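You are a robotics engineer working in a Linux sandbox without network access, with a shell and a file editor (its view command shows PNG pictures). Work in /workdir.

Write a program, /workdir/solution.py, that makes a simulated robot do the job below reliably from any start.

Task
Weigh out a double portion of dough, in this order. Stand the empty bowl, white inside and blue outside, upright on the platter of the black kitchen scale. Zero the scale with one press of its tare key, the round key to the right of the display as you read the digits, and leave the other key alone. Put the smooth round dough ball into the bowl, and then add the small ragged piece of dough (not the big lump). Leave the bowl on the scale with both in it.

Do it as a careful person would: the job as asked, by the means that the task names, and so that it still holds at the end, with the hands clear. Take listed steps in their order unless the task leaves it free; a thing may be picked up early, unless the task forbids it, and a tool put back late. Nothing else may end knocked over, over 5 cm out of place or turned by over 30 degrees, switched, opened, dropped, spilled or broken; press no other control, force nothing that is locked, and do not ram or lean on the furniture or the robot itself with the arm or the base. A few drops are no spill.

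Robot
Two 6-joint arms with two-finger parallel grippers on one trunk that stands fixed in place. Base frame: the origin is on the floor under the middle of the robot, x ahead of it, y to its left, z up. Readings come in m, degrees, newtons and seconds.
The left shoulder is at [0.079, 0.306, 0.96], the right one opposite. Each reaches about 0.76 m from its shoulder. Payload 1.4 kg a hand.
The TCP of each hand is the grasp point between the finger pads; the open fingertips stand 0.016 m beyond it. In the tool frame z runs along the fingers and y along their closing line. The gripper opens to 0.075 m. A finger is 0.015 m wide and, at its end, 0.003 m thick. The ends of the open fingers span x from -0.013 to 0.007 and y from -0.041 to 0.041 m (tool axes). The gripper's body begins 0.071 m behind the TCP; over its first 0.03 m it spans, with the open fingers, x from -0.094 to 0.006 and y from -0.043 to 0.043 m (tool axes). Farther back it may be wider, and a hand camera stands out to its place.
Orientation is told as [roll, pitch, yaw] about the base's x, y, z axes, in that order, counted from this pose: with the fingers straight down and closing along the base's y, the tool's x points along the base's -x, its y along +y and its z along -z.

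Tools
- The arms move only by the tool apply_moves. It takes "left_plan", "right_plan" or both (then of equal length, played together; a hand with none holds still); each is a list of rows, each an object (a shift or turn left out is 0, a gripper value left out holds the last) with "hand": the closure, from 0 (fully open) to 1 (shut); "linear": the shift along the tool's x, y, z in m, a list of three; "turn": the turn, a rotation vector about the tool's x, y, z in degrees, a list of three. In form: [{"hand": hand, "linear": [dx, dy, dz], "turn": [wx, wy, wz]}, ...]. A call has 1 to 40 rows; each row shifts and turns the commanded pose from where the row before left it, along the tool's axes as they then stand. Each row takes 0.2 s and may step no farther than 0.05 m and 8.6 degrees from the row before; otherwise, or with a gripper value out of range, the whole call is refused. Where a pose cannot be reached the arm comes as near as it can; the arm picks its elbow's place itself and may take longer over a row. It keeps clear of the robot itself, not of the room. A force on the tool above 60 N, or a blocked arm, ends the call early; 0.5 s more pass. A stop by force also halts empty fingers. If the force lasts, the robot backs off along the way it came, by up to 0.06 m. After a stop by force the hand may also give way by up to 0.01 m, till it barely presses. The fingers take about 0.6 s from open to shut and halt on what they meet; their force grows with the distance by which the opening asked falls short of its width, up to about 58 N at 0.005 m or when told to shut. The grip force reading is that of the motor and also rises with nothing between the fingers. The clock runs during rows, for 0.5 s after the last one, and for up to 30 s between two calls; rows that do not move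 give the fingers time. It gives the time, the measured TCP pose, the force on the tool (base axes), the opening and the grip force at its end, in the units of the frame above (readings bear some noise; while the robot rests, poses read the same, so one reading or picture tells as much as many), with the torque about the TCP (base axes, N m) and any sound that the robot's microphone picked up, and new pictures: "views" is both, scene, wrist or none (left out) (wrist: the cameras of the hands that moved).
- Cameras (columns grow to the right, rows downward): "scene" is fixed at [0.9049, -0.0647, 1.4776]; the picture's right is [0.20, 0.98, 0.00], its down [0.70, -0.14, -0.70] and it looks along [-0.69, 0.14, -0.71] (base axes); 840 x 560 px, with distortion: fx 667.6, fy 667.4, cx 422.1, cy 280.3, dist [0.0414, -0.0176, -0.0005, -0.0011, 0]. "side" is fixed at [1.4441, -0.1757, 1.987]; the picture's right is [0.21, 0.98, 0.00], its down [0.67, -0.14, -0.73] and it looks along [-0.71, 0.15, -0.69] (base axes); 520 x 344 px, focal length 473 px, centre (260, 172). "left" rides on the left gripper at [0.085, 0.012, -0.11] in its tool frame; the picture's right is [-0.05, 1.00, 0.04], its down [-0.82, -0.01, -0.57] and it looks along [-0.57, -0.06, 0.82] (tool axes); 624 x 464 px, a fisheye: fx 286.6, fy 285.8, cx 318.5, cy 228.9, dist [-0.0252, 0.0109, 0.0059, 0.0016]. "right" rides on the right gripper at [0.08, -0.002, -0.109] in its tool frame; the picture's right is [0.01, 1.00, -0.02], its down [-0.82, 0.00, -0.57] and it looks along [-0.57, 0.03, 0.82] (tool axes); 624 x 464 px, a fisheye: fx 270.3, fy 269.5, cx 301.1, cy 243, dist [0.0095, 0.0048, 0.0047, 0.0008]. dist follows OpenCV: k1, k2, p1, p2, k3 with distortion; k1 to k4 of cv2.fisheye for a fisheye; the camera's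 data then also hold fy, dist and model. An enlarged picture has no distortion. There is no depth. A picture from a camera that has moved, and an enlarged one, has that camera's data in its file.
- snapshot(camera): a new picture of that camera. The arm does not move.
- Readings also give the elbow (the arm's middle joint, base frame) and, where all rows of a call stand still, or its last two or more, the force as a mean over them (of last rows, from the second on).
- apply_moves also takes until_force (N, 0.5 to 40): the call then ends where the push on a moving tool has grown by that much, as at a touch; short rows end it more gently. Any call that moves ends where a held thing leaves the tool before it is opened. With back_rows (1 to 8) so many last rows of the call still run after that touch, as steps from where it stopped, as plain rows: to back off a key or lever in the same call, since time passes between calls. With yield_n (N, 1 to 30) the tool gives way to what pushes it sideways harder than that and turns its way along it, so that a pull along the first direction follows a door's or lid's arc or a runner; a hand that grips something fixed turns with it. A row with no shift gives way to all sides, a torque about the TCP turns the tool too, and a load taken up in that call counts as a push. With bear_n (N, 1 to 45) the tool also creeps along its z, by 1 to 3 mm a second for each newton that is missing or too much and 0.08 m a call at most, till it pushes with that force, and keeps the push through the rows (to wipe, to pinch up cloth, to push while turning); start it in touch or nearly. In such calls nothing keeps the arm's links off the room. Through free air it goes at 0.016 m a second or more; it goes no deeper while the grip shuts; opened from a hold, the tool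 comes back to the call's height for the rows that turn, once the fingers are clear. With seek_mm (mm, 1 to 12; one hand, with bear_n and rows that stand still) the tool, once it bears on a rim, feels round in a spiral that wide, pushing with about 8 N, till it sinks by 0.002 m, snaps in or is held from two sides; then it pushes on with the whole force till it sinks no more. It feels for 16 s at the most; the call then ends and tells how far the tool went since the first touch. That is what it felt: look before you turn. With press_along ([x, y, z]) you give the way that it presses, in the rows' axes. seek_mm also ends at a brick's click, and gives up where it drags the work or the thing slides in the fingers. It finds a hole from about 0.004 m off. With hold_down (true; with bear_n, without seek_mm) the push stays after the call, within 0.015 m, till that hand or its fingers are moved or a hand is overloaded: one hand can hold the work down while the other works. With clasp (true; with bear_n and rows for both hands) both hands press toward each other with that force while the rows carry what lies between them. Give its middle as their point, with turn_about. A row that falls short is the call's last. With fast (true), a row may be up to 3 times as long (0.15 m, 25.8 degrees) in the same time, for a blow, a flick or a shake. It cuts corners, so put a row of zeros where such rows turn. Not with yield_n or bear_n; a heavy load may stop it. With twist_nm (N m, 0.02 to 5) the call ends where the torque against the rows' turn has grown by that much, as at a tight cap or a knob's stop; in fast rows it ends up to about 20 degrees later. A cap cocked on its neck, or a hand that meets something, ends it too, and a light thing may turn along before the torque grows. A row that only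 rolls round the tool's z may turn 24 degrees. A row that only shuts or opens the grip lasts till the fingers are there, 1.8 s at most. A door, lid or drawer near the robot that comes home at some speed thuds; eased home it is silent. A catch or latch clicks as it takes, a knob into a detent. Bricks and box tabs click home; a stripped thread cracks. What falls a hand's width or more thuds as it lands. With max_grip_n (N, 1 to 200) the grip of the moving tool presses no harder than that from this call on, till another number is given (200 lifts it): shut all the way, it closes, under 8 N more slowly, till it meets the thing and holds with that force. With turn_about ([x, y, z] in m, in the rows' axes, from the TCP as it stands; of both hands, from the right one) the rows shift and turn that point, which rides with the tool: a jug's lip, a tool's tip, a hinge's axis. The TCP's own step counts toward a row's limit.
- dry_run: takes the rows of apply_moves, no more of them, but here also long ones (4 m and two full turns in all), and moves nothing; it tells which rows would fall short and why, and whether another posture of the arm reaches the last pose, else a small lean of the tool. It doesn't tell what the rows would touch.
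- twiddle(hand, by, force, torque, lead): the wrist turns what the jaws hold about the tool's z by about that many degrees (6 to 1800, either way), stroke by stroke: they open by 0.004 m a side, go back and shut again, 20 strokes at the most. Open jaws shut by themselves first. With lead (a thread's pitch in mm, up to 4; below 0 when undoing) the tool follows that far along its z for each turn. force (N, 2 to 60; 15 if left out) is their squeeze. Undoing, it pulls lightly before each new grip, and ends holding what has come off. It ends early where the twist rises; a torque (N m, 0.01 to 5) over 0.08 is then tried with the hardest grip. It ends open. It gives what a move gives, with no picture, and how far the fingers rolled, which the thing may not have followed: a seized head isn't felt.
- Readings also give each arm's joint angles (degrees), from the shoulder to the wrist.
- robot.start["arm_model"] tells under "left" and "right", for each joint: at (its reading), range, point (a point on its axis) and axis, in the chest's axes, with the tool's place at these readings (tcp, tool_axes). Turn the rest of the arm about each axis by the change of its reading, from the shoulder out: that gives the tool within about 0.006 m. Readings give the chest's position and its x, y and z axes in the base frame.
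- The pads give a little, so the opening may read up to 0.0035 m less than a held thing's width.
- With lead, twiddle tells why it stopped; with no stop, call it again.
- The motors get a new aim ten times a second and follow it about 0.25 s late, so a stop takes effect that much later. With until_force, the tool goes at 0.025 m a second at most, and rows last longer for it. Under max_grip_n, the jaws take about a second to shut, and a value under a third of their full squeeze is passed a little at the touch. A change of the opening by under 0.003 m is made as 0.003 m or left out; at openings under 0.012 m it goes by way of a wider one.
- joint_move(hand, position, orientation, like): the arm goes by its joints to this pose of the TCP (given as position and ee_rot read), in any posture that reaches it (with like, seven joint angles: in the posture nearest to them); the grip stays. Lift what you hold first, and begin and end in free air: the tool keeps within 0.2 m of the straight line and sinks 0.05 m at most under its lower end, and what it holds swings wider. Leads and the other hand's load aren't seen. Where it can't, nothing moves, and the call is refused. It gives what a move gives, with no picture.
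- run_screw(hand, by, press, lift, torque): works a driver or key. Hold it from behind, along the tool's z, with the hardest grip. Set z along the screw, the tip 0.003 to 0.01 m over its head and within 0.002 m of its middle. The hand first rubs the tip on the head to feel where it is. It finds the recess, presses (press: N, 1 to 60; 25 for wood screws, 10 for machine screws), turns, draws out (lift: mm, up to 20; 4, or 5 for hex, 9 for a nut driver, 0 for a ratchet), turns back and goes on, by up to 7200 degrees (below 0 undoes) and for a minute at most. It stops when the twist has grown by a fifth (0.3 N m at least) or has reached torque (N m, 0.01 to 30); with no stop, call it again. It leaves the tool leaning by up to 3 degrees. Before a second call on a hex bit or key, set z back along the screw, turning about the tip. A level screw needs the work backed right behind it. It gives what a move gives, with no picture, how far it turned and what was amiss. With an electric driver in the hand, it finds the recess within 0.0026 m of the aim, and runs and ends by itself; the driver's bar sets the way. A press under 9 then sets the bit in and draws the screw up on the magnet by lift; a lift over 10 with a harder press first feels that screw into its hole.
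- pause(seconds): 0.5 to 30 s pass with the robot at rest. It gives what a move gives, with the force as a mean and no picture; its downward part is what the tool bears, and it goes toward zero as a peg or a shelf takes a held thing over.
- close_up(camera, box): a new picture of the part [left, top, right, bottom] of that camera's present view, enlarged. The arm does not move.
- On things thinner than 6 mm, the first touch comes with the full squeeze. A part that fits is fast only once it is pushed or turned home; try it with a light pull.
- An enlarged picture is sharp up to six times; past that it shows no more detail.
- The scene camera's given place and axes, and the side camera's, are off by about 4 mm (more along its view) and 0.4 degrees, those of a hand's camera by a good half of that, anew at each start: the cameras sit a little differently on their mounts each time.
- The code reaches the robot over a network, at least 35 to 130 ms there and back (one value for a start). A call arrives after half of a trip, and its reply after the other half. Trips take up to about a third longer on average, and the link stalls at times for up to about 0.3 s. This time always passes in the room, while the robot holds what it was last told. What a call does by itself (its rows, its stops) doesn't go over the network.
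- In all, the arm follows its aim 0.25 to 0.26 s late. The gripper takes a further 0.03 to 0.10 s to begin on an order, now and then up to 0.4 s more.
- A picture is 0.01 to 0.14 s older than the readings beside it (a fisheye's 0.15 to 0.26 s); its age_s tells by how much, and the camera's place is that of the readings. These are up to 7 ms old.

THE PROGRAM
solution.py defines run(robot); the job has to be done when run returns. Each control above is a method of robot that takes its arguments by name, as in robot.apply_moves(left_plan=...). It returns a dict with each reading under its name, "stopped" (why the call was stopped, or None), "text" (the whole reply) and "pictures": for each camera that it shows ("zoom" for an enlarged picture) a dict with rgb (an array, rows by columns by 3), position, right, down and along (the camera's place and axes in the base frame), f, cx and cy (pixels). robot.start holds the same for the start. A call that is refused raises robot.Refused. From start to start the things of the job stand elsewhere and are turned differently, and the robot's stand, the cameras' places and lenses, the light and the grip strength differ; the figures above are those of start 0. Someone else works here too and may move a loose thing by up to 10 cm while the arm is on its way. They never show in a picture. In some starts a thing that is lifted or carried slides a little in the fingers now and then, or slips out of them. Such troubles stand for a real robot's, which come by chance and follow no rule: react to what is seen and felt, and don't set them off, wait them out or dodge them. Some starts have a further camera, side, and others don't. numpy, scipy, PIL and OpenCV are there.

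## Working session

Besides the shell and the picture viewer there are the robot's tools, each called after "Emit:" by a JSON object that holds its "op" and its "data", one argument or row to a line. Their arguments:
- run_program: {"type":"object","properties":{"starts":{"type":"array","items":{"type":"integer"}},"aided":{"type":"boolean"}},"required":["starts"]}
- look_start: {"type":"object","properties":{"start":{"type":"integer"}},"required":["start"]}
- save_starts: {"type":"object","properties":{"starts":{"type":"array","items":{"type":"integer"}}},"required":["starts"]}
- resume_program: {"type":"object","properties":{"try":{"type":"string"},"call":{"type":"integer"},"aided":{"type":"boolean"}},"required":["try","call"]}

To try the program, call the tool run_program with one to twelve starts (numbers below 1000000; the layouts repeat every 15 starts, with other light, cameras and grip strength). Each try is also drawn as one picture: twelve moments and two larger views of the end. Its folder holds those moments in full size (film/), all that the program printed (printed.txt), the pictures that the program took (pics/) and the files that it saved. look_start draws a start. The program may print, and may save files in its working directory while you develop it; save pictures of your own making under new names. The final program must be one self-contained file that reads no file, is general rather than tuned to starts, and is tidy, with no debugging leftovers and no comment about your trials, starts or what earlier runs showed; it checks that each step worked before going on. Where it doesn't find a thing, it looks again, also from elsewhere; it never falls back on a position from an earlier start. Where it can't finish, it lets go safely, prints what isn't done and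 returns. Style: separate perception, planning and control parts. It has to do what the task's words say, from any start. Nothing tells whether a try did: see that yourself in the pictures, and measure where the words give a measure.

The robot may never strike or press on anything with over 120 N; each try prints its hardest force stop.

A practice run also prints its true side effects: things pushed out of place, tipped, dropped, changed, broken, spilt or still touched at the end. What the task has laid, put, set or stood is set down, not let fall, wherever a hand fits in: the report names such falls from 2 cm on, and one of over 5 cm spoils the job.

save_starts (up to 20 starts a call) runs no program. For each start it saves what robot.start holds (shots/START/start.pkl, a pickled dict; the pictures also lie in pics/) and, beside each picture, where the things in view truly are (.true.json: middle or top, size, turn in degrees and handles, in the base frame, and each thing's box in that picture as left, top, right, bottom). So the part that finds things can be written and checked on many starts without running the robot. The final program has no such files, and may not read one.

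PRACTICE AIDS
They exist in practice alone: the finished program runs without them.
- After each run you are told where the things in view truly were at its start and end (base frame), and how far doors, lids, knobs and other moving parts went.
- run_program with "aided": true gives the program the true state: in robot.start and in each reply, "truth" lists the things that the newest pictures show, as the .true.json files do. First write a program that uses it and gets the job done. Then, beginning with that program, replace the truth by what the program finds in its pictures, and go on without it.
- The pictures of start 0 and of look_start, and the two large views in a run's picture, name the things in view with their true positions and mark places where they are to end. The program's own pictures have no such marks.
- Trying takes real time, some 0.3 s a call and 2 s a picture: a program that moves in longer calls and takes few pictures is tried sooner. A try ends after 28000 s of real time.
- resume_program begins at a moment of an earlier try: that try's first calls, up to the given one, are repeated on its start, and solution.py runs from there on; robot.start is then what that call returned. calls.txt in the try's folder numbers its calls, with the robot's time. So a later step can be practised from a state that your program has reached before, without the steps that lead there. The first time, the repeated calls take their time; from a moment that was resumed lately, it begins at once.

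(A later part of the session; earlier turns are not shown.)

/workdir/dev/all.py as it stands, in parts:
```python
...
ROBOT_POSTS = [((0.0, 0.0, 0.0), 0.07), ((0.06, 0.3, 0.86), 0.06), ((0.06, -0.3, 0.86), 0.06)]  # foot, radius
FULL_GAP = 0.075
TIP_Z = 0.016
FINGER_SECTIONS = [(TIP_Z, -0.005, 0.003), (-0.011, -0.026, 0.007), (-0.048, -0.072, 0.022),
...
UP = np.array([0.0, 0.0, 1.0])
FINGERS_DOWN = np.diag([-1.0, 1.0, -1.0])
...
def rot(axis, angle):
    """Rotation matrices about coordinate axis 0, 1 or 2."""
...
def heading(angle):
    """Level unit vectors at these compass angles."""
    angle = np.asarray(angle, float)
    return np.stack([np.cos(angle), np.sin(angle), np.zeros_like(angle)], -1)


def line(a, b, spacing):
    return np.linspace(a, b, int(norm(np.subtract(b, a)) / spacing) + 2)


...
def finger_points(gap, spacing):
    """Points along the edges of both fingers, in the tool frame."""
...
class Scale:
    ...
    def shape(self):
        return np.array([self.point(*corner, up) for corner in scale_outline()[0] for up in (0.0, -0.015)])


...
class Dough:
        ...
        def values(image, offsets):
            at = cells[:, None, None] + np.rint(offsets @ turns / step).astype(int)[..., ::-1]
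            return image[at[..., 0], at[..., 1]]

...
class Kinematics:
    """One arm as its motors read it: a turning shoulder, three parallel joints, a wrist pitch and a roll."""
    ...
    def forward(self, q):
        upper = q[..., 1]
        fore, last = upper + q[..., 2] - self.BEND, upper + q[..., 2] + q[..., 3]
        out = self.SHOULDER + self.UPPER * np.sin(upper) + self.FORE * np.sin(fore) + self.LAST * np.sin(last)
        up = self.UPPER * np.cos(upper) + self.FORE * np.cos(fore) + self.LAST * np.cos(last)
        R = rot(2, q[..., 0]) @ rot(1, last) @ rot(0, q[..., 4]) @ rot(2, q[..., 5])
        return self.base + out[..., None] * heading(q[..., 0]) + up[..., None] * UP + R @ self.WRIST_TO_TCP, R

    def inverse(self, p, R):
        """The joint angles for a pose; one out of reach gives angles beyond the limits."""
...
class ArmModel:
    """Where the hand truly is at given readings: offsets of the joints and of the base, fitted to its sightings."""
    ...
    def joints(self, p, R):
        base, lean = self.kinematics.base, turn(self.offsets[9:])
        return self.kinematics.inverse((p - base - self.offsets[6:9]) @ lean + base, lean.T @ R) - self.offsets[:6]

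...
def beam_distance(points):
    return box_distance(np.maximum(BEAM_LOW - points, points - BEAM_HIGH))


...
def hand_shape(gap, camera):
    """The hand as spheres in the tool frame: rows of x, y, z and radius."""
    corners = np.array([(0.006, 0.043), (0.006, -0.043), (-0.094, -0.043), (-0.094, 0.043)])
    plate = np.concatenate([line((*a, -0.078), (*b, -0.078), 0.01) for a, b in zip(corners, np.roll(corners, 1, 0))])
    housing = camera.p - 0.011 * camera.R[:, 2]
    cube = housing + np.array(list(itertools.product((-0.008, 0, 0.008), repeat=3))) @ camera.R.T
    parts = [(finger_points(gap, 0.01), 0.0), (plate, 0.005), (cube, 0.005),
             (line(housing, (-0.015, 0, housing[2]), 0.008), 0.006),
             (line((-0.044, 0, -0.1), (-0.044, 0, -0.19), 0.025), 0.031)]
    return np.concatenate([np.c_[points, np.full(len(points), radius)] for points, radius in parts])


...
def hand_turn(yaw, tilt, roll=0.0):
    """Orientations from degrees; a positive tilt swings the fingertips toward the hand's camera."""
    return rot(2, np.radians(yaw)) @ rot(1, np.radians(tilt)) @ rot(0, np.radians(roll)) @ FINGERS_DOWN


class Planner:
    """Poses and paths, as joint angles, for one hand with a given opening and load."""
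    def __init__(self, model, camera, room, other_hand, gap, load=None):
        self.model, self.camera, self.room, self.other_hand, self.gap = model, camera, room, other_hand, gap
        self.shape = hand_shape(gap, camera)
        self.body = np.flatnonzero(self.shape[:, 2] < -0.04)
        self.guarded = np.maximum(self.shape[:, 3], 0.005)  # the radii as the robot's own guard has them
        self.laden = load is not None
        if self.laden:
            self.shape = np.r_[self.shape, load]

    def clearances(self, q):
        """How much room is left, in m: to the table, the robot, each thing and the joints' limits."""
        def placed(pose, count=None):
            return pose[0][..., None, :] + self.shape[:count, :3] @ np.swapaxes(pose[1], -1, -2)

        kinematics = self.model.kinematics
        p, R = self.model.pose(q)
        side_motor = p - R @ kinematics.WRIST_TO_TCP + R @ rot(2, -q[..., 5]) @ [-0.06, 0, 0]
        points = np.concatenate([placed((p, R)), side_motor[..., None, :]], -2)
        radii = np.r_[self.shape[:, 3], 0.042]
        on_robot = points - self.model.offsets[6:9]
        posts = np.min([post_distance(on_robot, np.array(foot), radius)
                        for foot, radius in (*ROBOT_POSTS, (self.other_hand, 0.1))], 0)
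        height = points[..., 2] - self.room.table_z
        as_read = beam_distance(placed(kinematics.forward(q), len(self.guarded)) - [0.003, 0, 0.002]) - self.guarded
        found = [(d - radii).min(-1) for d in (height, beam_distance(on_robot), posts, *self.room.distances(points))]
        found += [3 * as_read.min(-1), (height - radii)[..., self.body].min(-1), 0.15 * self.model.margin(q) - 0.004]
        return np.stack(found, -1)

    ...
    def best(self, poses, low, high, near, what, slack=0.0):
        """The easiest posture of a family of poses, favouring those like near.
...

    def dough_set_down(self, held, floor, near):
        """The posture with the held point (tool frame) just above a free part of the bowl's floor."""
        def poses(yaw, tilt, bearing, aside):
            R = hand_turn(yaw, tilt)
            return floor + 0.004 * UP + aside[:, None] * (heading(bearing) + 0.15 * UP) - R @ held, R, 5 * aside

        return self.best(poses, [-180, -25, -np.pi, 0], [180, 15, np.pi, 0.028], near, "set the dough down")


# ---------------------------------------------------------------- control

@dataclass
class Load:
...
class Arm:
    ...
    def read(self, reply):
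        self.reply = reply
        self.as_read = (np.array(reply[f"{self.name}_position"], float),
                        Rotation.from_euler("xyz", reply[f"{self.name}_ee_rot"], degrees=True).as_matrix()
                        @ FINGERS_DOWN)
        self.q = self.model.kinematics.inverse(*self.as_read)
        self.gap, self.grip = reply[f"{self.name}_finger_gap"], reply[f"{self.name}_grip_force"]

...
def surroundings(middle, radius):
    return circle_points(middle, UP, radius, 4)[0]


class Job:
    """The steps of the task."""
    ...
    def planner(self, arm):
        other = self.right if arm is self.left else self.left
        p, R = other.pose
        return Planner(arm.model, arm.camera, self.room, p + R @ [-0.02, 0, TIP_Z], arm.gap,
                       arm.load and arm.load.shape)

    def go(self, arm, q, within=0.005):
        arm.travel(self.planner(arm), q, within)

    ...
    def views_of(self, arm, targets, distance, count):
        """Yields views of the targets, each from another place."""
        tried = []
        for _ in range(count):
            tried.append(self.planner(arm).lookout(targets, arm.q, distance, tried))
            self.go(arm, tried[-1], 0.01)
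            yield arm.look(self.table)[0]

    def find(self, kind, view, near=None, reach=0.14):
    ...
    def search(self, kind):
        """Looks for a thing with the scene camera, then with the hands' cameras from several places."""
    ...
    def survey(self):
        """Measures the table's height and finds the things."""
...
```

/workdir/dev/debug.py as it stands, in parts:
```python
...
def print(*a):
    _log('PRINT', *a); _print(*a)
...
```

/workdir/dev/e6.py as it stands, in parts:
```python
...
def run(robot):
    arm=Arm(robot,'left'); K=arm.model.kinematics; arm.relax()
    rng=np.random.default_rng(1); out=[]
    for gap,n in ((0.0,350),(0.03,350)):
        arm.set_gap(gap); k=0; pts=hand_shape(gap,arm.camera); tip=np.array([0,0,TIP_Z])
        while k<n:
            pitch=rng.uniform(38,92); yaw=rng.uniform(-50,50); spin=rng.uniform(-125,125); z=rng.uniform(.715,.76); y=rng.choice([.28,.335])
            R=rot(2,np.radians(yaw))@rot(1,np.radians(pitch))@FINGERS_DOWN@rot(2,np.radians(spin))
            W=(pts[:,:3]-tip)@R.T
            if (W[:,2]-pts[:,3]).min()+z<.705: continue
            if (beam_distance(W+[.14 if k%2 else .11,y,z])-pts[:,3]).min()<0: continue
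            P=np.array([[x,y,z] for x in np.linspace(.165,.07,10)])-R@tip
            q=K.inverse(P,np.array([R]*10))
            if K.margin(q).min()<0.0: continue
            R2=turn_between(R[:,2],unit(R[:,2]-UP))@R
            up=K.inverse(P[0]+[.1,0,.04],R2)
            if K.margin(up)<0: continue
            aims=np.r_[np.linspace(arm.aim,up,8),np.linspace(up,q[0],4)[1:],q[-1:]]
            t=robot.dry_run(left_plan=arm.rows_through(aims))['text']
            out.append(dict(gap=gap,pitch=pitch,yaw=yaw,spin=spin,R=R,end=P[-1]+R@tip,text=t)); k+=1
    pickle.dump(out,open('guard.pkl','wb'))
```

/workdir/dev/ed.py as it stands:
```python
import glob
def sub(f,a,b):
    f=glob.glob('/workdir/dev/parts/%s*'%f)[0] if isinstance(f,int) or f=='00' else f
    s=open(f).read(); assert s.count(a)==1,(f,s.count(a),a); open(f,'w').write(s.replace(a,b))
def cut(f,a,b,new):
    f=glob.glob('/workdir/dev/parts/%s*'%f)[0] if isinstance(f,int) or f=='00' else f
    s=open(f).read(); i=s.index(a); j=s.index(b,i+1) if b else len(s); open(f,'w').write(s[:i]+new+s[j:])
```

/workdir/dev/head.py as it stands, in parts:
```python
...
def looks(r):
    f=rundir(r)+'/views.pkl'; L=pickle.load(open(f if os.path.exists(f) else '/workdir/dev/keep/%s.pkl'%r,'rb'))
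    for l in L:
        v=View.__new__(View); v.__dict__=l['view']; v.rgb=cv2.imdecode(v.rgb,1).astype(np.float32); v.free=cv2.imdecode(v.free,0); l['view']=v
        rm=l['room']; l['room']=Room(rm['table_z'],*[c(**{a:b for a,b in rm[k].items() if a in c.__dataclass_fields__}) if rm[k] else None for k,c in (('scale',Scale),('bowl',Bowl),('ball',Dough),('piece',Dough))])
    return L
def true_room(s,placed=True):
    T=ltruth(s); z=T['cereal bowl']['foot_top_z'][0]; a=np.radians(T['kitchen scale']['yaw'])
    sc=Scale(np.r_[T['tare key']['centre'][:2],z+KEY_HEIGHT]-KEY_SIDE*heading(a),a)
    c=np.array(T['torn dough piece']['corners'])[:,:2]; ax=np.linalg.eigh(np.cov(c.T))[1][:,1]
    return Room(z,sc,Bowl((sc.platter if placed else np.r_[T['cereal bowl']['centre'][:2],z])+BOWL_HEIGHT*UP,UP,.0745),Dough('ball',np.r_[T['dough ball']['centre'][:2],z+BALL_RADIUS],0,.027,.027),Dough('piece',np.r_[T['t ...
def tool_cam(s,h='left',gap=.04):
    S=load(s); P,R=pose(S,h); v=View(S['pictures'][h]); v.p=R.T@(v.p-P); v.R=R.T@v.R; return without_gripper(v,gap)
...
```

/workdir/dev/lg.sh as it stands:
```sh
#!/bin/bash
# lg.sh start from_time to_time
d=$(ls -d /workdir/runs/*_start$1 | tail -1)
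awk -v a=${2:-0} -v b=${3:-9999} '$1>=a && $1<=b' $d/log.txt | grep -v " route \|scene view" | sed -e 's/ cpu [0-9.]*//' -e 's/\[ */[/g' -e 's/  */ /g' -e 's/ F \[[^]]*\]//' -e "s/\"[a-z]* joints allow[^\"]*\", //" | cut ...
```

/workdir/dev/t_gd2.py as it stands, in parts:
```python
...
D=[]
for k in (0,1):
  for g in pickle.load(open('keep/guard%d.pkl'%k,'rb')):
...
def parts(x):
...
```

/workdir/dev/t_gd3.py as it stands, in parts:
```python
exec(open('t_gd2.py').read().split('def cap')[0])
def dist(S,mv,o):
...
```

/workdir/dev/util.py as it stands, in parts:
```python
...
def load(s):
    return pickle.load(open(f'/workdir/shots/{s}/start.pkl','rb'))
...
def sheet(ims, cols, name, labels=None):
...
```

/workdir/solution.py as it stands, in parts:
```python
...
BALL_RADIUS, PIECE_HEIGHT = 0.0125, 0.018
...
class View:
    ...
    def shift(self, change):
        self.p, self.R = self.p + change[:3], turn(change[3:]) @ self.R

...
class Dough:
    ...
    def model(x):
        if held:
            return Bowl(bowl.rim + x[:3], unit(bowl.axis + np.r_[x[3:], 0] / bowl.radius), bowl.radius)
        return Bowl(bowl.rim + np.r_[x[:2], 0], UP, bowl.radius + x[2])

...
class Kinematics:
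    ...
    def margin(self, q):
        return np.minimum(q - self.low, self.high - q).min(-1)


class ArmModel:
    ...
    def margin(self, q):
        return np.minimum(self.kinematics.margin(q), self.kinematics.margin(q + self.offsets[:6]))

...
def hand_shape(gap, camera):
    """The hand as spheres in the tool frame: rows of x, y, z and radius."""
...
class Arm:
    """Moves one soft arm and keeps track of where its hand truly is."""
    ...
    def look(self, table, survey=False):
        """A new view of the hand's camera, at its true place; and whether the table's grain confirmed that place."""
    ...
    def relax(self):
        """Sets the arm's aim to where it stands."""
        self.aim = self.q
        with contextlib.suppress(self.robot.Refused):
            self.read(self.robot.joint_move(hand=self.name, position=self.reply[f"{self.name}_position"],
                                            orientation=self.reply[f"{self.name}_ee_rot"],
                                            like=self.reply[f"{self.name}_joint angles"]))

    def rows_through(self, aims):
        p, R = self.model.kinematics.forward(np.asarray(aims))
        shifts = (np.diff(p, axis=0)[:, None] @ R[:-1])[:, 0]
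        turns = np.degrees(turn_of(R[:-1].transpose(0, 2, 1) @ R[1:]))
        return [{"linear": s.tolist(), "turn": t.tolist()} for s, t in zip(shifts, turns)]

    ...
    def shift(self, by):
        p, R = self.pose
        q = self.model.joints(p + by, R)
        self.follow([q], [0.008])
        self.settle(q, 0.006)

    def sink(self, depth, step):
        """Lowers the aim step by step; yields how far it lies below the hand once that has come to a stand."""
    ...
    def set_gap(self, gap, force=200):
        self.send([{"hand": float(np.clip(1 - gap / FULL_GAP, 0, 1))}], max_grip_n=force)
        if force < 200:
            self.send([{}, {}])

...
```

```bash
cd /workdir/dev; cat > t_gd4.py <<'E'
exec(open('t_gd2.py').read().split('def cap')[0])
im=np.full((700,1000,3),255,np.uint8)
for g,p,r,k in zip(gap,P,R,ks):
    c=np.array([(-.002,.035,-.079),(-.002,-.035,-.079)]); W=p+c@r.T; i=beam_distance(W).argmin(); w=W[i]
    col=(255,0,0) if g else (0,0,255)
    cv2.circle(im,(int((w[0]-.15)*8000),int((.845-w[2])*8000)),2,col,-1)
    cv2.circle(im,(500+int((w[1]-.18)*2000),int(700-beam_distance(w)*16000)),2,col,-1)
cv2.rectangle(im,(0,0),(80,360),(0,0,0),1)
for k in range(0,45,5): cv2.line(im,(500,700-16*k),(1000,700-16*k),(200,200,200)); cv2.putText(im,str(k),(480,700-16*k),0,.4,(0,0,0))
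sheet([im],1,'a.png')
E
python t_gd4.py
```

```text
(no output)
```

View /workdir/view/a.png

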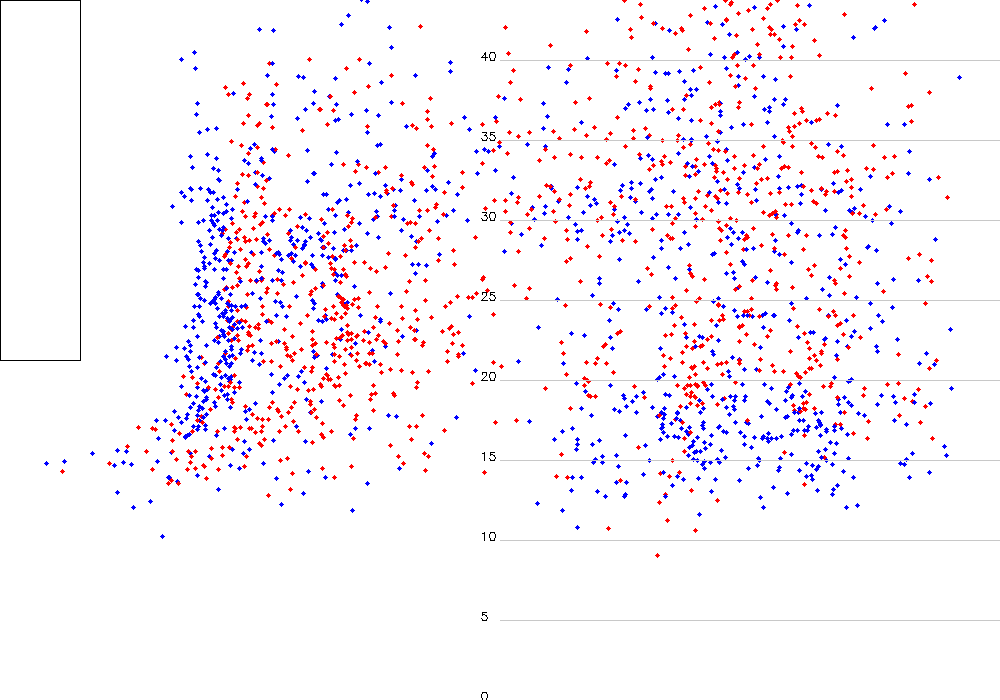

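```bash
cd /workdir/dev; cat > t_gd5.py <<'E'
exec(open('t_gd2.py').read().split('def res')[0])
K=Kinematics(1); Q=K.inverse(P,R)
def res(x):
    global P,R
    P,R=K.forward(Q+x[-6:]*10)
    return np.r_[np.min(list(parts(x[:-6]).values()),0),.05*(x[:-6]-x0),.01*x[-6:]]
r=least_squares(res,np.r_[x0,np.zeros(6)],x_scale=.001,loss='soft_l1',f_scale=.001,max_nfev=40)
res(r.x)
print((r.x[:-6]*1e3).round(1),np.degrees(r.x[-6:]*10)); o=parts(r.x[:-6]); A=np.array(list(o.values())); w=A.argmin(0)
for i,k in enumerate(o): print(k,(w==i).sum(),(w==i).any() and (np.percentile(A[i,w==i],[0,5,50,95,100])*1e3).round(1))
L=looks('024_start0'); print(np.degrees(L[-1]['offsets'][:6]),L[-1]['offsets'][6:],L[-1]['cam'][0])
E
python t_gd5.py
```

```text
[  -6.    30.7  -70.     9.     4.1   29.4  -66.6    3.    12.2  -24.3   -1.6   79.5    7.2 -100.8    9.   -34.3 -107.7   -3.6  -78.     0.   -55.2   21.1    0.3    4.3   -0.2] [ 0.3397 -1.1731 -0.4696  4.1892  0.2292 -0.0598]
rail 189 [-5.6 -3.1  0.7  3.6  5.2]
rail2 126 [-5.9 -3.8 -0.7  2.6  7.3]
finger 611 [-4.5 -2.2 -0.   3.1 10.8]
heel 120 [-6.2 -3.8 -0.   3.7 11.2]
tip 33 [-3.4 -2.3  0.1  3.3  3.8]
cam 109 [-5.1 -3.7  0.1  3.   5. ]
bracket 32 [-1.1 -1.1 -0.1  1.6  2.5]
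[ 0.44   -1.998   1.4458 -4.1438  0.5602 -0.8955] [-0.0103 -0.0022 -0.0021 -0.0012 -0.0005  0.0019] [ 0.0884  0.0118 -0.1172]
```

```bash
cd /workdir/dev; python - <<'E'
s=open('e6.py').read()
s=s.replace("            out.append(","""            m=re.search(r'short by ([\\d.]+)',t)
            if not m: continue
            xs=np.arange(4,-17,-1)*.001+float(m[1]); P2=P[-1]+xs[:,None]*[1,0,0]
            aims=np.r_[aims[:-1],K.inverse(P2,np.array([R]*len(xs)))]
            t2=robot.dry_run(left_plan=arm.rows_through(aims))['text']; m2=re.search(r"short: rows? (\\d+)",t2)
            i=int(m2[1])-11 if m2 else 99
            out.append(""").replace("text=t)","text=t,i=i,fine=P2[0]-[(i-.5)*.001,0,0])").replace("rng.uniform(38,92)","rng.uniform(30,92)").replace(".14 if k%2 else .11","(.145,.13,.11)[k%3]")
open('e6.py','w').write(s)
E
cat parts/[0-6]*.py e6.py > ../solution.py
```

```text
(no output)
```

Emit:
{"op": "run_program", "data": {
  "starts": [0],
  "aided": true
}}

```text
start 0: the program ran to its end; ended at 78 s after 1403 calls; force stops 0; side effects: none; picture: runs/027_start0/film.png
truly, at the start (base frame, m): cereal bowl middle [0.435, -0.046, 0.754], turned 123.0 degrees; scale platter top [0.288, 0.179, 0.748], turned -136.0 degrees; tare key middle [0.183, 0.221, 0.741], slid to -0.0 (shut 0.0, open 0.002); dough ball middle [0.09, 0.335, 0.733]; torn dough piece middle [0.171, 0.392, 0.728]; power key middle [0.251, 0.286, 0.741], slid to -0.0 (shut 0.0, open 0.002); dough lump middle [0.356, 0.603, 0.746]; kitchen scale middle [0.268, 0.201, 0.734], turned -136.0 degrees; dough tray middle [0.382, 0.583, 0.729], turned 128.0 degrees
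truly, at the end (base frame, m): cereal bowl middle [0.435, -0.046, 0.754], turned 123.0 degrees; scale platter top [0.288, 0.179, 0.748], turned -136.0 degrees; tare key middle [0.183, 0.221, 0.741], slid to -0.0 (shut 0.0, open 0.002); dough ball middle [0.09, 0.335, 0.733]; torn dough piece middle [0.171, 0.392, 0.728]; power key middle [0.251, 0.286, 0.741], slid to -0.0 (shut 0.0, open 0.002); dough lump middle [0.356, 0.603, 0.746]; kitchen scale middle [0.268, 0.201, 0.734], turned -136.0 degrees; dough tray middle [0.382, 0.583, 0.729], turned 128.0 degrees
truly, parts that move: tare key slides from 0 (shut) to 2 (open) mm: -0 at the start, -0 to -0 on the way, -0 at the end; power key slides from 0 (shut) to 2 (open) mm: -0 at the start, -0 to -0 on the way, -0 at the end
```

```bash
cd /workdir/dev; cp ../runs/027_start0/guard.pkl keep/guard2.pkl; python - <<'E'
s=open('t_gd2.py').read()
i=s.index('for k in (0,1)'); j=s.index('gap,P,R,ks')
s=s[:i]+"G=pickle.load(open('keep/guard2.pkl','rb')); print(np.unique([g['i'] for g in G],return_counts=True))\nD=[(g['gap'],g['fine'],g['R'],0) for g in G if 0<g['i']<99]\n"+s[j:]
open('t_gd2.py','w').write(s)
E
python t_gd2.py; python t_gd5.py
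```

```text
(array([-1,  5,  6,  7,  8,  9, 10, 11, 12, 13, 14, 15, 16, 17, 18, 99]), array([  1,   1,  52, 116, 141,  98,  46,  37,  11,  13,   5,   2,   2,   1,   1, 173]))
[  -2.7   31.7  -73.4   17.     4.5   25.9  -64.4    3.5    7.   -12.9   10.2   92.2    9.4 -118.5   17.4  -23.7 -121.5    3.   -57.3    0.   -53.    32.1    8.    -5.4   -2. ]
rail 75 [-5.9 -4.5  0.   2.7  3.9]
rail2 20 [-5.  -3.5  0.4  2.5  7. ]
finger 326 [-4.  -1.5  0.   1.1  9.4]
heel 91 [-4.2 -2.1 -0.2  6.4  9.3]
tip 0 False
cam 14 [-3.  -2.6  0.2  2.2  2.6]
bracket 0 False
[ 0.0862  0.012  -0.1091]
(array([-1,  5,  6,  7,  8,  9, 10, 11, 12, 13, 14, 15, 16, 17, 18, 99]), array([  1,   1,  52, 116, 141,  98,  46,  37,  11,  13,   5,   2,   2,   1,   1, 173]))
[  -1.6   35.2  -76.2   18.2    2.4   20.6  -56.3    1.3    4.3  -13.3   15.8   96.9    8.3 -129.9   25.   -15.4 -121.2    4.3  -59.8    0.   -58.    36.8    8.    -2.7   -8. ] [ 0.3292  3.1038 -2.5821  0.6155  0.5427  0.1923]
rail 84 [-6.1 -4.5  0.   2.3  3.3]
rail2 18 [-5.2 -3.9  0.4  2.   2.1]
finger 322 [-2.2 -1.1 -0.   1.1  9.7]
heel 87 [-4.5 -2.  -0.2  4.1  7.7]
tip 0 False
cam 15 [-2.7 -1.5  0.   1.3  1.6]
bracket 0 False
[ 0.44   -1.998   1.4458 -4.1438  0.5602 -0.8955] [-0.0103 -0.0022 -0.0021 -0.0012 -0.0005  0.0019] [ 0.0884  0.0118 -0.1172]
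```

```bash
cd /workdir/dev; cat > t_gd6.py <<'E'
from head import *
cam=tool_cam(0)
D=[]
for k in (0,1):
  for g in pickle.load(open('keep/guard%d.pkl'%k,'rb')):
    m=re.search(r"short by ([\d.]+) m and 0.0",g['text'])
    if m: D.append((g['gap'],g['end']+[float(m[1]),0,0]-k*g['R']@[0,0,TIP_Z],g['R'],k))
def parts(gap):
    housing = cam.p - 0.011 * cam.R[:, 2]
    cube = housing + np.array(list(itertools.product((-0.008, 0, 0.008), repeat=3))) @ cam.R.T
    f=finger_points(gap,.01)
    return dict(finger=(f[f[:,0]>0],0),heel=(f[f[:,0]<=0],0),rail=(line((-.002,-.035,-.079),(-.002,.035,-.079),.008),.008),rail2=(line((-.086,-.035,-.079),(-.086,.035,-.079),.008),.008),cube=(cube,.005),br=(line(housing, (-0.015, 0, housing[2]), 0.008), 0.006),motor=(line((-0.044, 0, -0.1), (-0.044, 0, -0.19), 0.025), 0.031))
PP={g:parts(g) for g in (0,.03)}
A=np.array([[beam_distance(p+pts@R.T).min()-r for pts,r in PP[g].values()] for g,p,R,k in D]); w=A.argmin(1); gs=np.array([d[0] for d in D])
for i,k in enumerate(PP[0]):
    for g in (0,.03):
        m=(w==i)&(gs==g); print(k,g,m.sum(),m.any() and (np.percentile(A[m,i],[0,5,25,50,75,95,100])*1e3).round(1))
E
python t_gd6.py
```

```text
finger 0 136 [ 3.2  4.7  6.6  8.   8.8 10.4 13.1]
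finger 0.03 315 [ 3.3  4.4  6.2  8.1  9.4 10.9 14.6]
heel 0 67 [ 2.9  4.7  6.   7.1  7.9  9.6 14.9]
heel 0.03 133 [ 3.8  5.   6.1  8.2  9.5 11.8 13.4]
rail 0 174 [ 2.8  4.9  6.9  8.4  9.8 11.3 16. ]
rail 0.03 23 [ 3.2  5.5  7.5  9.3 10.9 11.7 11.8]
rail2 0 102 [ 1.9  4.1  5.3  6.2  7.6  9.8 11.9]
rail2 0.03 26 [ 2.4  3.2  6.2  7.1  9.  11.2 12.6]
cube 0 80 [-7.1 -6.6 -5.2 -2.3  3.1  8.  11.6]
cube 0.03 58 [-7.6 -6.5 -5.1 -2.9  1.2  5.9 10.3]
br 0 51 [-6.2 -5.8 -4.2  0.4  3.7  6.4 10.9]
br 0.03 55 [-6.5 -5.7 -3.8 -1.3  3.3  9.1 11.1]
motor 0 0 False
motor 0.03 0 False
```

```bash
cd /workdir/dev; cat >> t_gd6.py <<'E'
im=np.full((800,1000,3),255,np.uint8)
for (g,p,R,k),a in zip(D,A):
    if a[4:6].min()<.02:
        for pt,x0 in ((cam.p-.011*cam.R[:,2],0),):
            c=p+R@pt; other=a[:4].min()
            cv2.circle(im,(int((c[0]-.08)*7000),int((.90-c[2])*4500)),2,(255,0,0) if other>.013 else (0,0,255),-1)
cv2.rectangle(im,(0,180),(560,450),(0,0,0),1); sheet([im],1,'a.png')
E
python t_gd6.py >/dev/null
```

```text
(no output)
```

View /workdir/view/a.png

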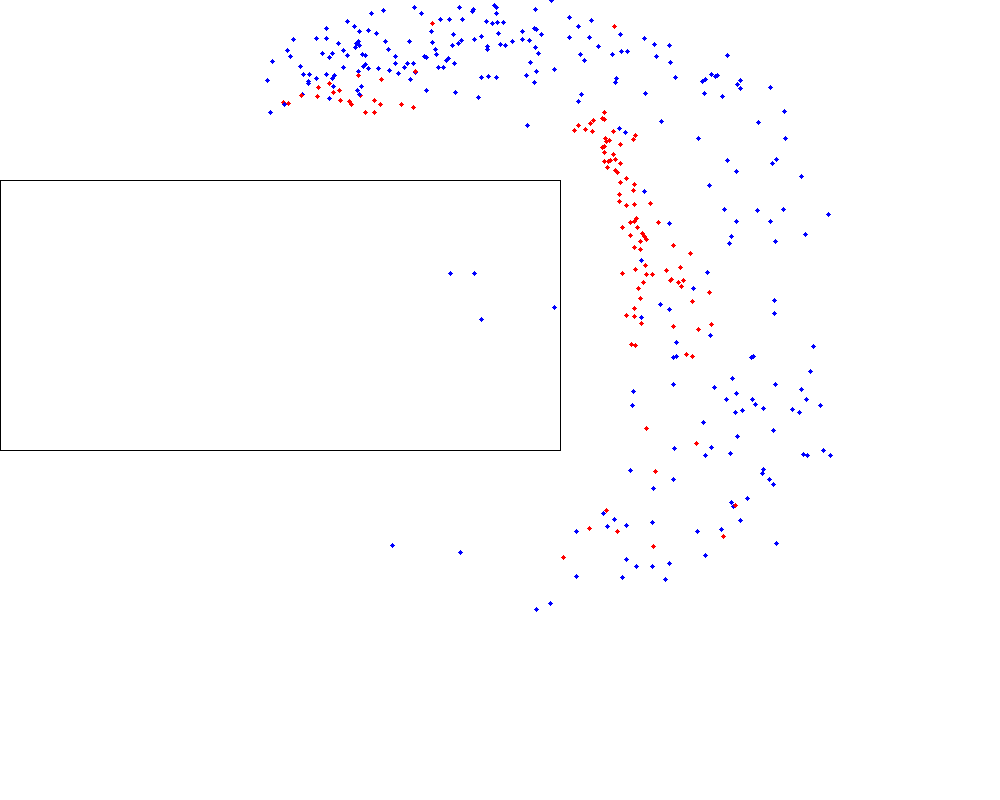

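```bash
cd /workdir/dev; rm -rf parts_bak2; cp -r parts parts_bak2; python - <<'E'
from ed import *
cut(50,"    corners = np.array([(0.006, 0.043)","    housing =","    rails = np.concatenate([line((x, -0.035, -0.079), (x, 0.035, -0.079), 0.009) for x in (-0.002, -0.086)])\n")
sub(50,"(plate, 0.005)","(rails, 0.008)")
sub(50,"        self.guarded = np.maximum(self.shape[:, 3], 0.005)  # the radii as the robot's own guard has them\n","        self.guarded = self.shape[:, 3] + GUARD_MARGIN\n")
sub(50,"len(self.guarded)) - [0.003, 0, 0.002]) - self.guarded","len(self.guarded))) - self.guarded")
sub('00',"FULL_GAP = 0.075\n","GUARD_MARGIN = 0.006  # how far the robot's own guard keeps the hand from the beam\nFULL_GAP = 0.075\n")
cut(50,"    def dough_set_down",None,'''    def dough_set_down(self, held, floor, near):
        """The posture with the held point (tool frame) as low as it gets in the bowl, beside the floor's middle."""
        def poses(yaw, tilt, bearing, aside, above):
            R = hand_turn(yaw, tilt)
            place = floor + above[:, None] * UP + aside[:, None] * heading(bearing)
            return place - R @ held, R, 5 * aside + 200 * above

        return self.best(poses, [-180, -25, -np.pi, 0.01, 0.004], [180, 15, np.pi, 0.035, 0.025], near,
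                         "set the dough down")


''')
E
cat > t_r2.py <<'E'
from head import *
from scipy.optimize import differential_evolution
def search(room,cam,gap,b,zoff,rollmax):
    m=ArmModel(1); pl=Planner(m,cam,room,np.array([.3,-.35,.96]),gap)
    def f(X):
        yaw,tilt,roll,xo,yo=X
        R=hand_turn(yaw,tilt,roll)
        q=m.joints(b.middle-R[...,2]*zoff-R[...,0]*xo[:,None]-R[...,1]*yo[:,None],R); c=pl.clearances(q); c[:,-3]/=3; c[:,-3]+=.002; c[:,1]-=.002; c[:,-1]*=3
        return c,q
    y=(gap-.03)/2
    r=differential_evolution(lambda X:-f(X)[0].min(-1),[(-130,130),(-40,70),(-rollmax,rollmax),(-.004,.005),(-y,y)],vectorized=True,updating='deferred',popsize=40,maxiter=60,seed=0,polish=False)
    c,q=f(r.x[:,None]); return r.x[:3].round(),(r.x[3:]*1e3).round(),(c[0]*1e3).round().astype(int),np.degrees(q[0]).round()
for s in (14,3,0):
    cam=tool_cam(s); cam.p=cam.p+[.002,0,-.008]
    room=true_room(s); b=room.ball; room.ball=None
    print(s,b.middle,room.piece.middle,room.scale.platter)
    for zoff in ((.010,.013,.016) if s else (.016,.019)):
        for rm in ((25,80) if s else (85,)):
            print(zoff,rm,*search(room,cam,.034 if s else .0301,b,zoff,rm))
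    if not s:
        room.piece=room.bowl=None
        print(*search(room,cam,.0301,b,.019,85))
E
python t_r2.py
```

```text
14 [0.136  0.281  0.7255] [0.215 0.342 0.722] [0.3304 0.131  0.741 ]
0.01 25 [ 1. 38. -1.] [-4. -2.] [  7   7  14   5  25  35   5   5   9 293] [ -3.  45. 136.  36.   3.  -3.]
0.01 80 [10. 37.  8.] [-4. -2.] [  5   7  14   5  22  28   5   5   6 293] [ -5.  45. 136.  36.   1. -12.]
0.013 25 [10. 37.  8.] [-4. -2.] [  8   9  14   7  26  31   7   7   9 293] [ -4.  44. 136.  37.   1. -12.]
0.013 80 [11. 37.  8.] [-4. -1.] [  7   9  14   7  26  31   7   7   9 293] [ -4.  44. 136.  37.   1. -12.]
0.016 25 [ 8. 36.  4.] [-1. -2.] [  9  11  15  10  32  37   9   9  13 292] [ -3.  44. 136.  37.   2.  -8.]
0.016 80 [ 8. 36.  4.] [-1. -2.] [  9  11  15   9  32  37   9   9  13 293] [ -3.  44. 136.  37.   2.  -8.]
3 [0.142  0.404  0.7415] [0.222 0.462 0.738] [0.3506 0.2447 0.757 ]
0.01 25 [-0. 39.  0.] [-4.  1.] [  7   9  69   7  24  60   7   7   8 341] [ 25.  44. 130.  42. -15.  20.]
0.01 80 [-0. 38.  0.] [-4.  1.] [  7   9  69   7  24  60   7   7   8 340] [ 25.  44. 130.  42. -15.  20.]
0.013 25 [-0. 38. -0.] [-3.  1.] [  9  11  70   9  23  62   9   9  11 342] [ 25.  43. 130.  42. -15.  20.]
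0.013 80 [ 0. 38. -0.] [-2.  1.] [  9  10  69   9  23  62   9   8  11 341] [ 25.  43. 130.  42. -15.  20.]
0.016 25 [ 0. 37. -0.] [-0. -1.] [ 10  12  72  10  22  65  10  10  14 345] [ 25.  42. 130.  43. -15.  20.]
0.016 80 [ 0. 37. -0.] [-0. -1.] [ 10  12  72  10  22  65  10  10  13 343] [ 25.  42. 129.  43. -14.  20.]
0 [0.09   0.335  0.7325] [0.171 0.392 0.729] [0.2884 0.1796 0.748 ]
0.016 85 [ 1. 46. -0.] [3. 0.] [ -7  -5   7  -7  14  54   3  -7  -7 285] [ 11.  50. 137.  38.  -7.   7.]
0.019 85 [ 3. 46. -0.] [5. 0.] [ -6  -4  10  -6  13  60   1  -6  -6 294] [ 13.  51. 136.  39.  -7.   7.]
[ 3. 46. -0.] [ 5. -0.] [ -6  -4  10  -6  13  -6  -6 294] [ 13.  51. 136.  39.  -7.   7.]
```

```bash
cd /workdir/dev; cat > t_gd7.py <<'E'
s=open('t_gd6.py').read().split('im=np.full')[0].replace("cam=tool_cam(0)","cam=tool_cam(0); cam.p=np.array([0.0884,0.0118,-0.1172])")
exec(s)
print('fine')
exec(s.replace("def parts","G=pickle.load(open('keep/guard2.pkl','rb')); D=[(g['gap'],g['fine'],g['R'],0) for g in G if 0<g['i']<99]\ndef parts"))
E
python t_gd7.py | grep -v "0.03\|motor"
```

```text
finger 0 151 [ 3.2  4.7  6.7  8.   8.8 10.4 13.1]
heel 0 67 [ 2.9  4.7  6.   7.1  7.9  9.6 14.9]
rail 0 190 [ 2.8  4.7  6.8  8.3  9.7 11.2 16. ]
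rail2 0 102 [ 1.9  4.1  5.3  6.2  7.6  9.8 11.9]
cube 0 70 [-4.9 -3.6 -2.   1.5  4.2  7.7 11. ]
br 0 30 [-0.   0.2  1.5  2.7  6.5  9.5 11. ]
fine
finger 0 96 [2.5 3.3 4.1 5.  5.7 7.  7.5]
heel 0 50 [ 1.9  2.1  3.7  4.8  5.7  8.1 13.9]
rail 0 80 [ 1.1  2.6  4.5  6.   7.7  9.  10. ]
rail2 0 18 [ 1.7  2.4  3.9  7.4  8.4  9.1 10.3]
cube 0 20 [-4.4 -4.3 -1.2  0.8  2.8  5.8  6.7]
br 0 3 [-1.8 -1.7 -1.3 -0.8  0.6  1.7  2. ]
```

```bash
cd /workdir/dev; cat > t_gd8.py <<'E'
s=open('t_gd6.py').read().split('for i,k in enumerate(PP')[0].replace("cam=tool_cam(0)","cam=tool_cam(0); cam.p=np.array([0.0884,0.0118,-0.1172])")
exec(s)
m=A[:,:4].min(1)>.0135
P=np.array([d[1] for d in D]); R=np.array([d[2] for d in D]); print(m.sum(), cam.p-.011*cam.R[:,2])
def dd(x): return np.array([beam_distance(P+R@x[:3])-x[3], beam_distance(P[:,None]+np.linspace(x[:3],[-.015,x[4],x[5]],30)@R.transpose(0,2,1)).min(1)-x[6]])
def res(x):
    d=dd(x).min(0); return np.r_[d[m],np.minimum(d[~m],0),.05*(x-x0)]
x0=np.array([.094,.012,-.126,.02,0,-.126,.012])
r=least_squares(res,x0,x_scale=.001,loss='cauchy',f_scale=.002); print(r.x*1e3); d=dd(r.x)[:,m]
for i in (0,1): k=d.argmin(0)==i; print(k.sum(),k.any() and np.percentile(d[i,k],[0,5,25,50,75,95,100])*1e3)
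E
python t_gd8.py
```

```text
111 [ 0.0946  0.0124 -0.1262]
[  87.4059    6.824  -128.6563   22.222     5.3564 -139.0616   12.13  ]
95 [-3.5312 -2.863  -1.1745  0.2998  1.2517  4.0555 32.1301]
16 [-0.5792 -0.494  -0.1831 -0.0385  0.733  32.6375 79.2635]
```

```bash
cd /workdir/dev; python - <<'E'
from ed import *
sub(50,"self.shape[:, 3] + GUARD_MARGIN\n","self.shape[:, 3] + np.where(self.shape[:, 0] < 0.02, GUARD_MARGIN, GUARD_MARGIN / 3)\n")
E
cat > t_r.py <<'E'
from head import *
from scipy.optimize import differential_evolution
cam=tool_cam(0); cam.p=np.array([0.0884,0.0118,-0.1172])
def search(room,gap,target,rr):
    m=ArmModel(1); pl=Planner(m,cam,room,np.array([.3,-.35,.96]),gap)
    def f(X):
        yaw,pitch,spin,xo=X
        R=rot(2,np.radians(yaw))@rot(1,np.radians(pitch))@FINGERS_DOWN@rot(2,np.radians(spin))
        tip=R[...,2]*TIP_Z+R[...,0]*xo[:,None]-R[...,1]*np.sign(R[:,2,1:2])*(gap/2+.003)
        q=m.joints(target-tip,R); c=pl.clearances(q); c[:,-3]/=3; c[:,-3]+=.003
        return c,q
    r=differential_evolution(lambda X:-f(X)[0].min(-1),[(-60,60),(30,95),rr,(-.005,.007)],vectorized=True,updating='deferred',popsize=50,maxiter=50,seed=0,polish=False)
    c,q=f(r.x[:,None]); return r.x[:3].round(),round(r.x[3],3),(c[0]*1e3).round().astype(int),np.degrees(q[0]).round()
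room=true_room(0); b=room.ball; room.ball=None
for bowl in (room.bowl,None):
  room.bowl=bowl
  if not bowl: room.piece=None
  for rr in ((-130,-40),(40,130)):
    for th in (0,30):
        t=np.radians(th)
        print(rr,th,*search(room,0,b.middle+.0115*np.array([np.sin(t),0,np.cos(t)]),rr))
E
python t_r.py
```

```text
(-130, -40) 0 [ -4.  70. -96.] 0.007 [-5 -2 62 28 45  7 15 -5 19 63] [ 20.  60. 126.  62. -22. -87.]
(-130, -40) 30 [ -6.  68. -93.] 0.007 [-1  2 64 28 46  3 13 -1 21 66] [ 19.  59. 126.  61. -22. -84.]
(40, 130) 0 [23. 62. 59.] 0.007 [-5 -2 62 -3 15 49 16 -5 -5 82] [ 16.  59. 127.  55.   6.  56.]
(40, 130) 30 [27. 61. 62.] 0.007 [-2  1 65 -2 13 49 15 -2 -2 80] [ 19.  59. 126.  56.   7.  58.]
(-130, -40) 0 [ -4.  70. -96.] 0.007 [-5 -2 63 30 45 -5 19 63] [ 20.  60. 125.  63. -22. -87.]
(-130, -40) 30 [ -6.  68. -93.] 0.007 [-1  2 64 28 45 -1 21 66] [ 18.  59. 126.  61. -22. -84.]
(40, 130) 0 [21. 62. 59.] 0.007 [-5 -2 61 -5 15 -5 -5 82] [ 15.  59. 127.  55.   6.  56.]
(40, 130) 30 [27. 61. 62.] 0.007 [-2  1 65 -2 13 -2 -2 80] [ 19.  59. 126.  56.   7.  58.]
```

```bash
cd /workdir/dev; cat > e7.py <<'E'


import pickle
def run(robot):
    arm=Arm(robot,'left'); K=arm.model.kinematics; arm.relax()
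    rng=np.random.default_rng(1); out=[]; arm.set_gap(0.)
    while len(out)<120:
        last=np.radians(rng.uniform(225,275)); w=np.array([rng.uniform(.11,.135),rng.uniform(.02,.1),1.0]); pan=np.arctan2(w[1]-.3,w[0]-.06)
        R=rot(2,pan)@rot(1,last)@rot(0,np.radians(rng.uniform(-50,50)))@rot(2,np.radians(rng.uniform(-115,115)))
        P=w+R@K.WRIST_TO_TCP-np.arange(28)[:,None]*.003*UP
        q=K.inverse(P,np.array([R]*28))
        ok=K.margin(q)>0
        if not ok[6:24].all(): continue
        q=q[ok]; P=P[ok]
        sh=hand_shape(0,arm.camera)
        if (beam_distance(P[-1]+.02*UP+sh[:,:3]@R.T)-sh[:,3]).min()<0.005: continue
        t=robot.dry_run(left_plan=arm.rows_through(np.r_[np.linspace(arm.aim,q[0],12),q[1:]]))['text']; m=re.search(r"short: rows? (\d+)",t)
        i=int(m[1])-11 if m else 99
        out.append(dict(i=i,q=q[np.clip(i,0,len(q)-1)],t=t))
    pickle.dump(out,open('guard.pkl','wb'))
E
cat parts/[0-6]*.py e7.py > ../solution.py; python - <<'E'
from head import *
K=Kinematics(1); rng=np.random.default_rng(1); n=0; cam=tool_cam(0); sh=hand_shape(0,cam); L=[]
for _ in range(3000):
        last=np.radians(rng.uniform(225,275)); w=np.array([rng.uniform(.11,.135),rng.uniform(.02,.1),1.0]); pan=np.arctan2(w[1]-.3,w[0]-.06)
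        R=rot(2,pan)@rot(1,last)@rot(0,np.radians(rng.uniform(-50,50)))@rot(2,np.radians(rng.uniform(-115,115)))
        P=w+R@K.WRIST_TO_TCP-np.arange(28)[:,None]*.003*UP
        q=K.inverse(P,np.array([R]*28)); ok=K.margin(q)>0
        if ok[6:24].all() and (beam_distance(P[ok][-1]+.02*UP+sh[:,:3]@R.T)-sh[:,3]).min()>0.005: L.append(np.degrees(last))
print(len(L),np.percentile(L,[0,50,100]))
E
```

```text
10 [225.7309 231.3866 237.9852]
```

```bash
cd /workdir/dev; cat > e8.py <<'E'


def run(robot):
    job=Job(robot); job.survey(); arm=job.left; room=job.room
    b=np.array(_T['dough ball']['centre']); room.ball=Dough('ball',np.r_[b[:2],room.table_z+BALL_RADIUS],0,.027,.027)
    for v in job.views_of(arm,surroundings(room.ball.middle,.03),.2,3): job.find('ball',v,b)
    arm.set_gap(0.)
    for pitch,x,h in ((55,.19,.09),(66,.15,.05),(76,.14,.056)):
        R=rot(2,np.radians(2))@rot(1,np.radians(pitch))@FINGERS_DOWN@rot(2,np.radians(-92))
        job.go(arm,arm.model.joints(np.array([x,.335,room.table_z+h])-R[:,2]*TIP_Z,R),.002)
        job.find('ball',arm.look(job.table)[0],b)
    pl=job.planner(arm)
    for pressed in arm.sink(.045,.002):
        print(round(pressed*1e3,1),(pl.clearances(arm.q)*1e3).round(1)[[0,1,3,-2]],arm.reply['left_force'])
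        if pressed>.004: break
    arm.look(job.table); robot.snapshot(camera='scene'); robot.snapshot(camera='side')
    arm.shift(.01*UP)
E
cat parts/*.py e8.py debug.py > ../solution.py
```

```text
(no output)
```

Emit:
{"op": "run_program", "data": {
  "starts": [0],
  "aided": true
}}

```text
start 0: the program ran to its end; ended at 84 s after 74 calls; force stops 0; side effects: none; picture: runs/028_start0/film.png
truly, at the start (base frame, m): cereal bowl middle [0.435, -0.046, 0.754], turned 123.0 degrees; scale platter top [0.288, 0.179, 0.748], turned -136.0 degrees; tare key middle [0.183, 0.221, 0.741], slid to -0.0 (shut 0.0, open 0.002); dough ball middle [0.09, 0.335, 0.733]; torn dough piece middle [0.171, 0.392, 0.728]; power key middle [0.251, 0.286, 0.741], slid to -0.0 (shut 0.0, open 0.002); dough lump middle [0.356, 0.603, 0.746]; kitchen scale middle [0.268, 0.201, 0.734], turned -136.0 degrees; dough tray middle [0.382, 0.583, 0.729], turned 128.0 degrees
truly, at the end (base frame, m): cereal bowl middle [0.435, -0.046, 0.754], turned 123.0 degrees; scale platter top [0.288, 0.179, 0.748], turned -136.0 degrees; tare key middle [0.183, 0.221, 0.741], slid to -0.0 (shut 0.0, open 0.002); dough ball middle [0.09, 0.335, 0.733]; power key middle [0.251, 0.286, 0.741], slid to -0.0 (shut 0.0, open 0.002); kitchen scale middle [0.268, 0.201, 0.734], turned -136.0 degrees; dough tray middle [0.382, 0.583, 0.729], turned 128.0 degrees; dough lump middle [0.357, 0.603, 0.746]
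truly, parts that move: tare key slides from 0 (shut) to 2 (open) mm: -0 at the start, -0 to -0 on the way, -0 at the end; power key slides from 0 (shut) to 2 (open) mm: -0 at the start, -0 to -0 on the way, -0 at the end
0.0 [23.1 46.5 28.7 34.9] [1.4, 1.4, -1.5]
-8.1 [23.  47.1 28.1 34.7] [-0.7, 0.2, 0.7]
0.0 [23.1 49.  27.6 34.2] [-1.5, 0.4, 1.4]
0.0 [22.5 52.  26.9 33. ] [-2.1, -0.1, 4.3]
0.0 [20.6 53.1 25.6 31.1] [-1.8, 0.0, 3.8]
0.0 [18.6 55.2 24.8 29. ] [-0.3, -0.2, -0.4]
0.0 [16.2 56.3 23.1 26.8] [-1.5, -0.2, 1.6]
0.0 [14.5 58.1 22.4 24.9] [-0.8, 0.5, 2.7]
-5.9 [13.1 58.5 22.1 23.9] [-2.0, 0.3, 2.0]
-4.0 [13.  58.6 22.1 23.8] [-4.0, -1.0, 6.3]
-1.4 [13.  58.3 22.1 24. ] [-4.3, -1.2, 5.5]
1.3 [13.1 57.7 22.5 24.5] [-3.6, -0.5, 6.2]
4.9 [12.9 56.8 22.3 25.3] [-4.3, 1.0, 7.1]
```

```bash
cd /workdir/dev; ./lg.sh 0 | grep -v "sink\|PRINT" | cut -c1-140; ls ../runs/028_start0/pics | grep png | tail -4
```

```text
 1.1 #1 look 0 left ok area 0.169 jump [0.8 1.1 -0.2] tcp [304.2 396.7 257.5]
 1.1 #1 find scale scene [188. 214.8 744.2] err [5. -6.2 3.2] score 2.05
 1.1 #1 find bowl scene [438.2 -49.1 790.2] err [3.2 -3.1 36.2] score 1.00
 1.1 #1 find ball scene NONE
 1.1 #1 find piece scene [174.2 384.1 731.2] err [3.2 -7.9 3.2] score 0.81
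 1.1 #1 plan look [28 20 129 36 -9 -85] ypr [115 -8 0] clear [51 72 157 92 108 300 184 91 188 114 79]
 9.2 #4 arrived [0.9 -3. -1.6] gap 0.0751 0.0
 10.0 #5 look 1 left ok area 0.060 jump [-4.2 0.1 -1.8] tcp [304.7 414.4 64.1]
 10.0 #5 find ball hand NONE
 10.0 #5 plan look [16 21 134 30 14 93] ypr [-76 -15 0] clear [26 88 146 46 61 300 161 70 229 88 61]
 28.7 #9 arrived [-3.5 0.1 -2. ] gap 0.0751 0.1
 29.5 #10 look 2 left ok area 0.054 jump [1.4 -1.7 0.8] tcp [301.5 374. 41.9]
 29.5 #10 find ball hand NONE
 29.5 #10 plan look [2 20 132 34 -15 -89] ypr [93 -15 0] clear [41 104 149 19 26 189 181 111 284 103 68]
 41.1 #14 arrived [0.9 0.8 1.4] gap 0.0751 0.1
 41.9 #15 look 3 left ok area 0.078 jump [0.8 -1. -0.4] tcp [323.4 307.3 59.3]
 41.9 #15 find ball hand [95.6 326. 734.7] err [5.6 -9. 1.7] score 1.90
 43.9 #16 grip 0.0 39.9
 47.8 #18 arrived [1.2 0.7 -0.1] gap 0.0 40.2
 48.6 #19 look 4 left ok area 0.020 jump [-0.4 0.7 -5.5] tcp [203.9 337. 93.6]
 48.6 #19 find ball hand [100.1 329.2 734.7] err [10.1 -5.8 1.7] score 1.75
 48.6 #20 DRY left hand would fall short: row 11 (row 11: the arm would meet the robot's body; short by 0.007 m and 0.0 degrees; no clear po
 52.3 #22 DRY left hand would fall short: row 2 (row 2: the arm would meet the robot's body; short by 0.009 m and 1.0 degrees; no clear post
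 53.1 #24 DRY left hand would fall short: row 2 (row 2: the arm would meet the robot's body; short by 0.009 m and 1.0 degrees; no clear post
 53.9 #26 DRY left hand would fall short: row 2 (row 2: the arm would meet the robot's body; short by 0.009 m and 1.0 degrees; no clear post
 54.7 #27 arrived [7.7 -4.5 -0.6] gap 0.0 40.2
 55.5 #28 look 5 left NOT REGISTERED area 0.006 jump [0. 0. 0.] tcp [172.3 331. 55.9]
 55.5 #28 find ball hand [92.8 327.9 734.7] err [2.8 -7.1 1.7] score 1.88
 55.5 #29 DRY left hand would fall short: row 3 (row 3: the arm would meet the robot's body; short by 0.003 m and 2.0 degrees; no clear post
 57.3 #31 DRY left hand would fall short: row 3 (row 3: the arm would meet the robot's body; short by 0.003 m and 2.0 degrees; no clear post
 59.7 #34 TEXT ["left hand out of reach, approached as far as the arm can: row 4 (row 4: the arm would meet the robot's body; short by 0.004
 61.7 #36 arrived [15.7 -2.6 -10.8] gap 0.0 40.4
 62.4 #37 look 6 left NOT REGISTERED area 0.006 jump [0. 0. 0.] tcp [171.1 333.3 49.1]
 62.4 #37 find ball hand [92.5 328. 734.7] err [2.5 -7. 1.7] score 1.87
 75.9 #64 look 7 left NOT REGISTERED area 0.005 jump [0. 0. 0.] tcp [189.2 334. 27.9]
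044_left.png
073_left.png
075_scene.png
076_side.png
```

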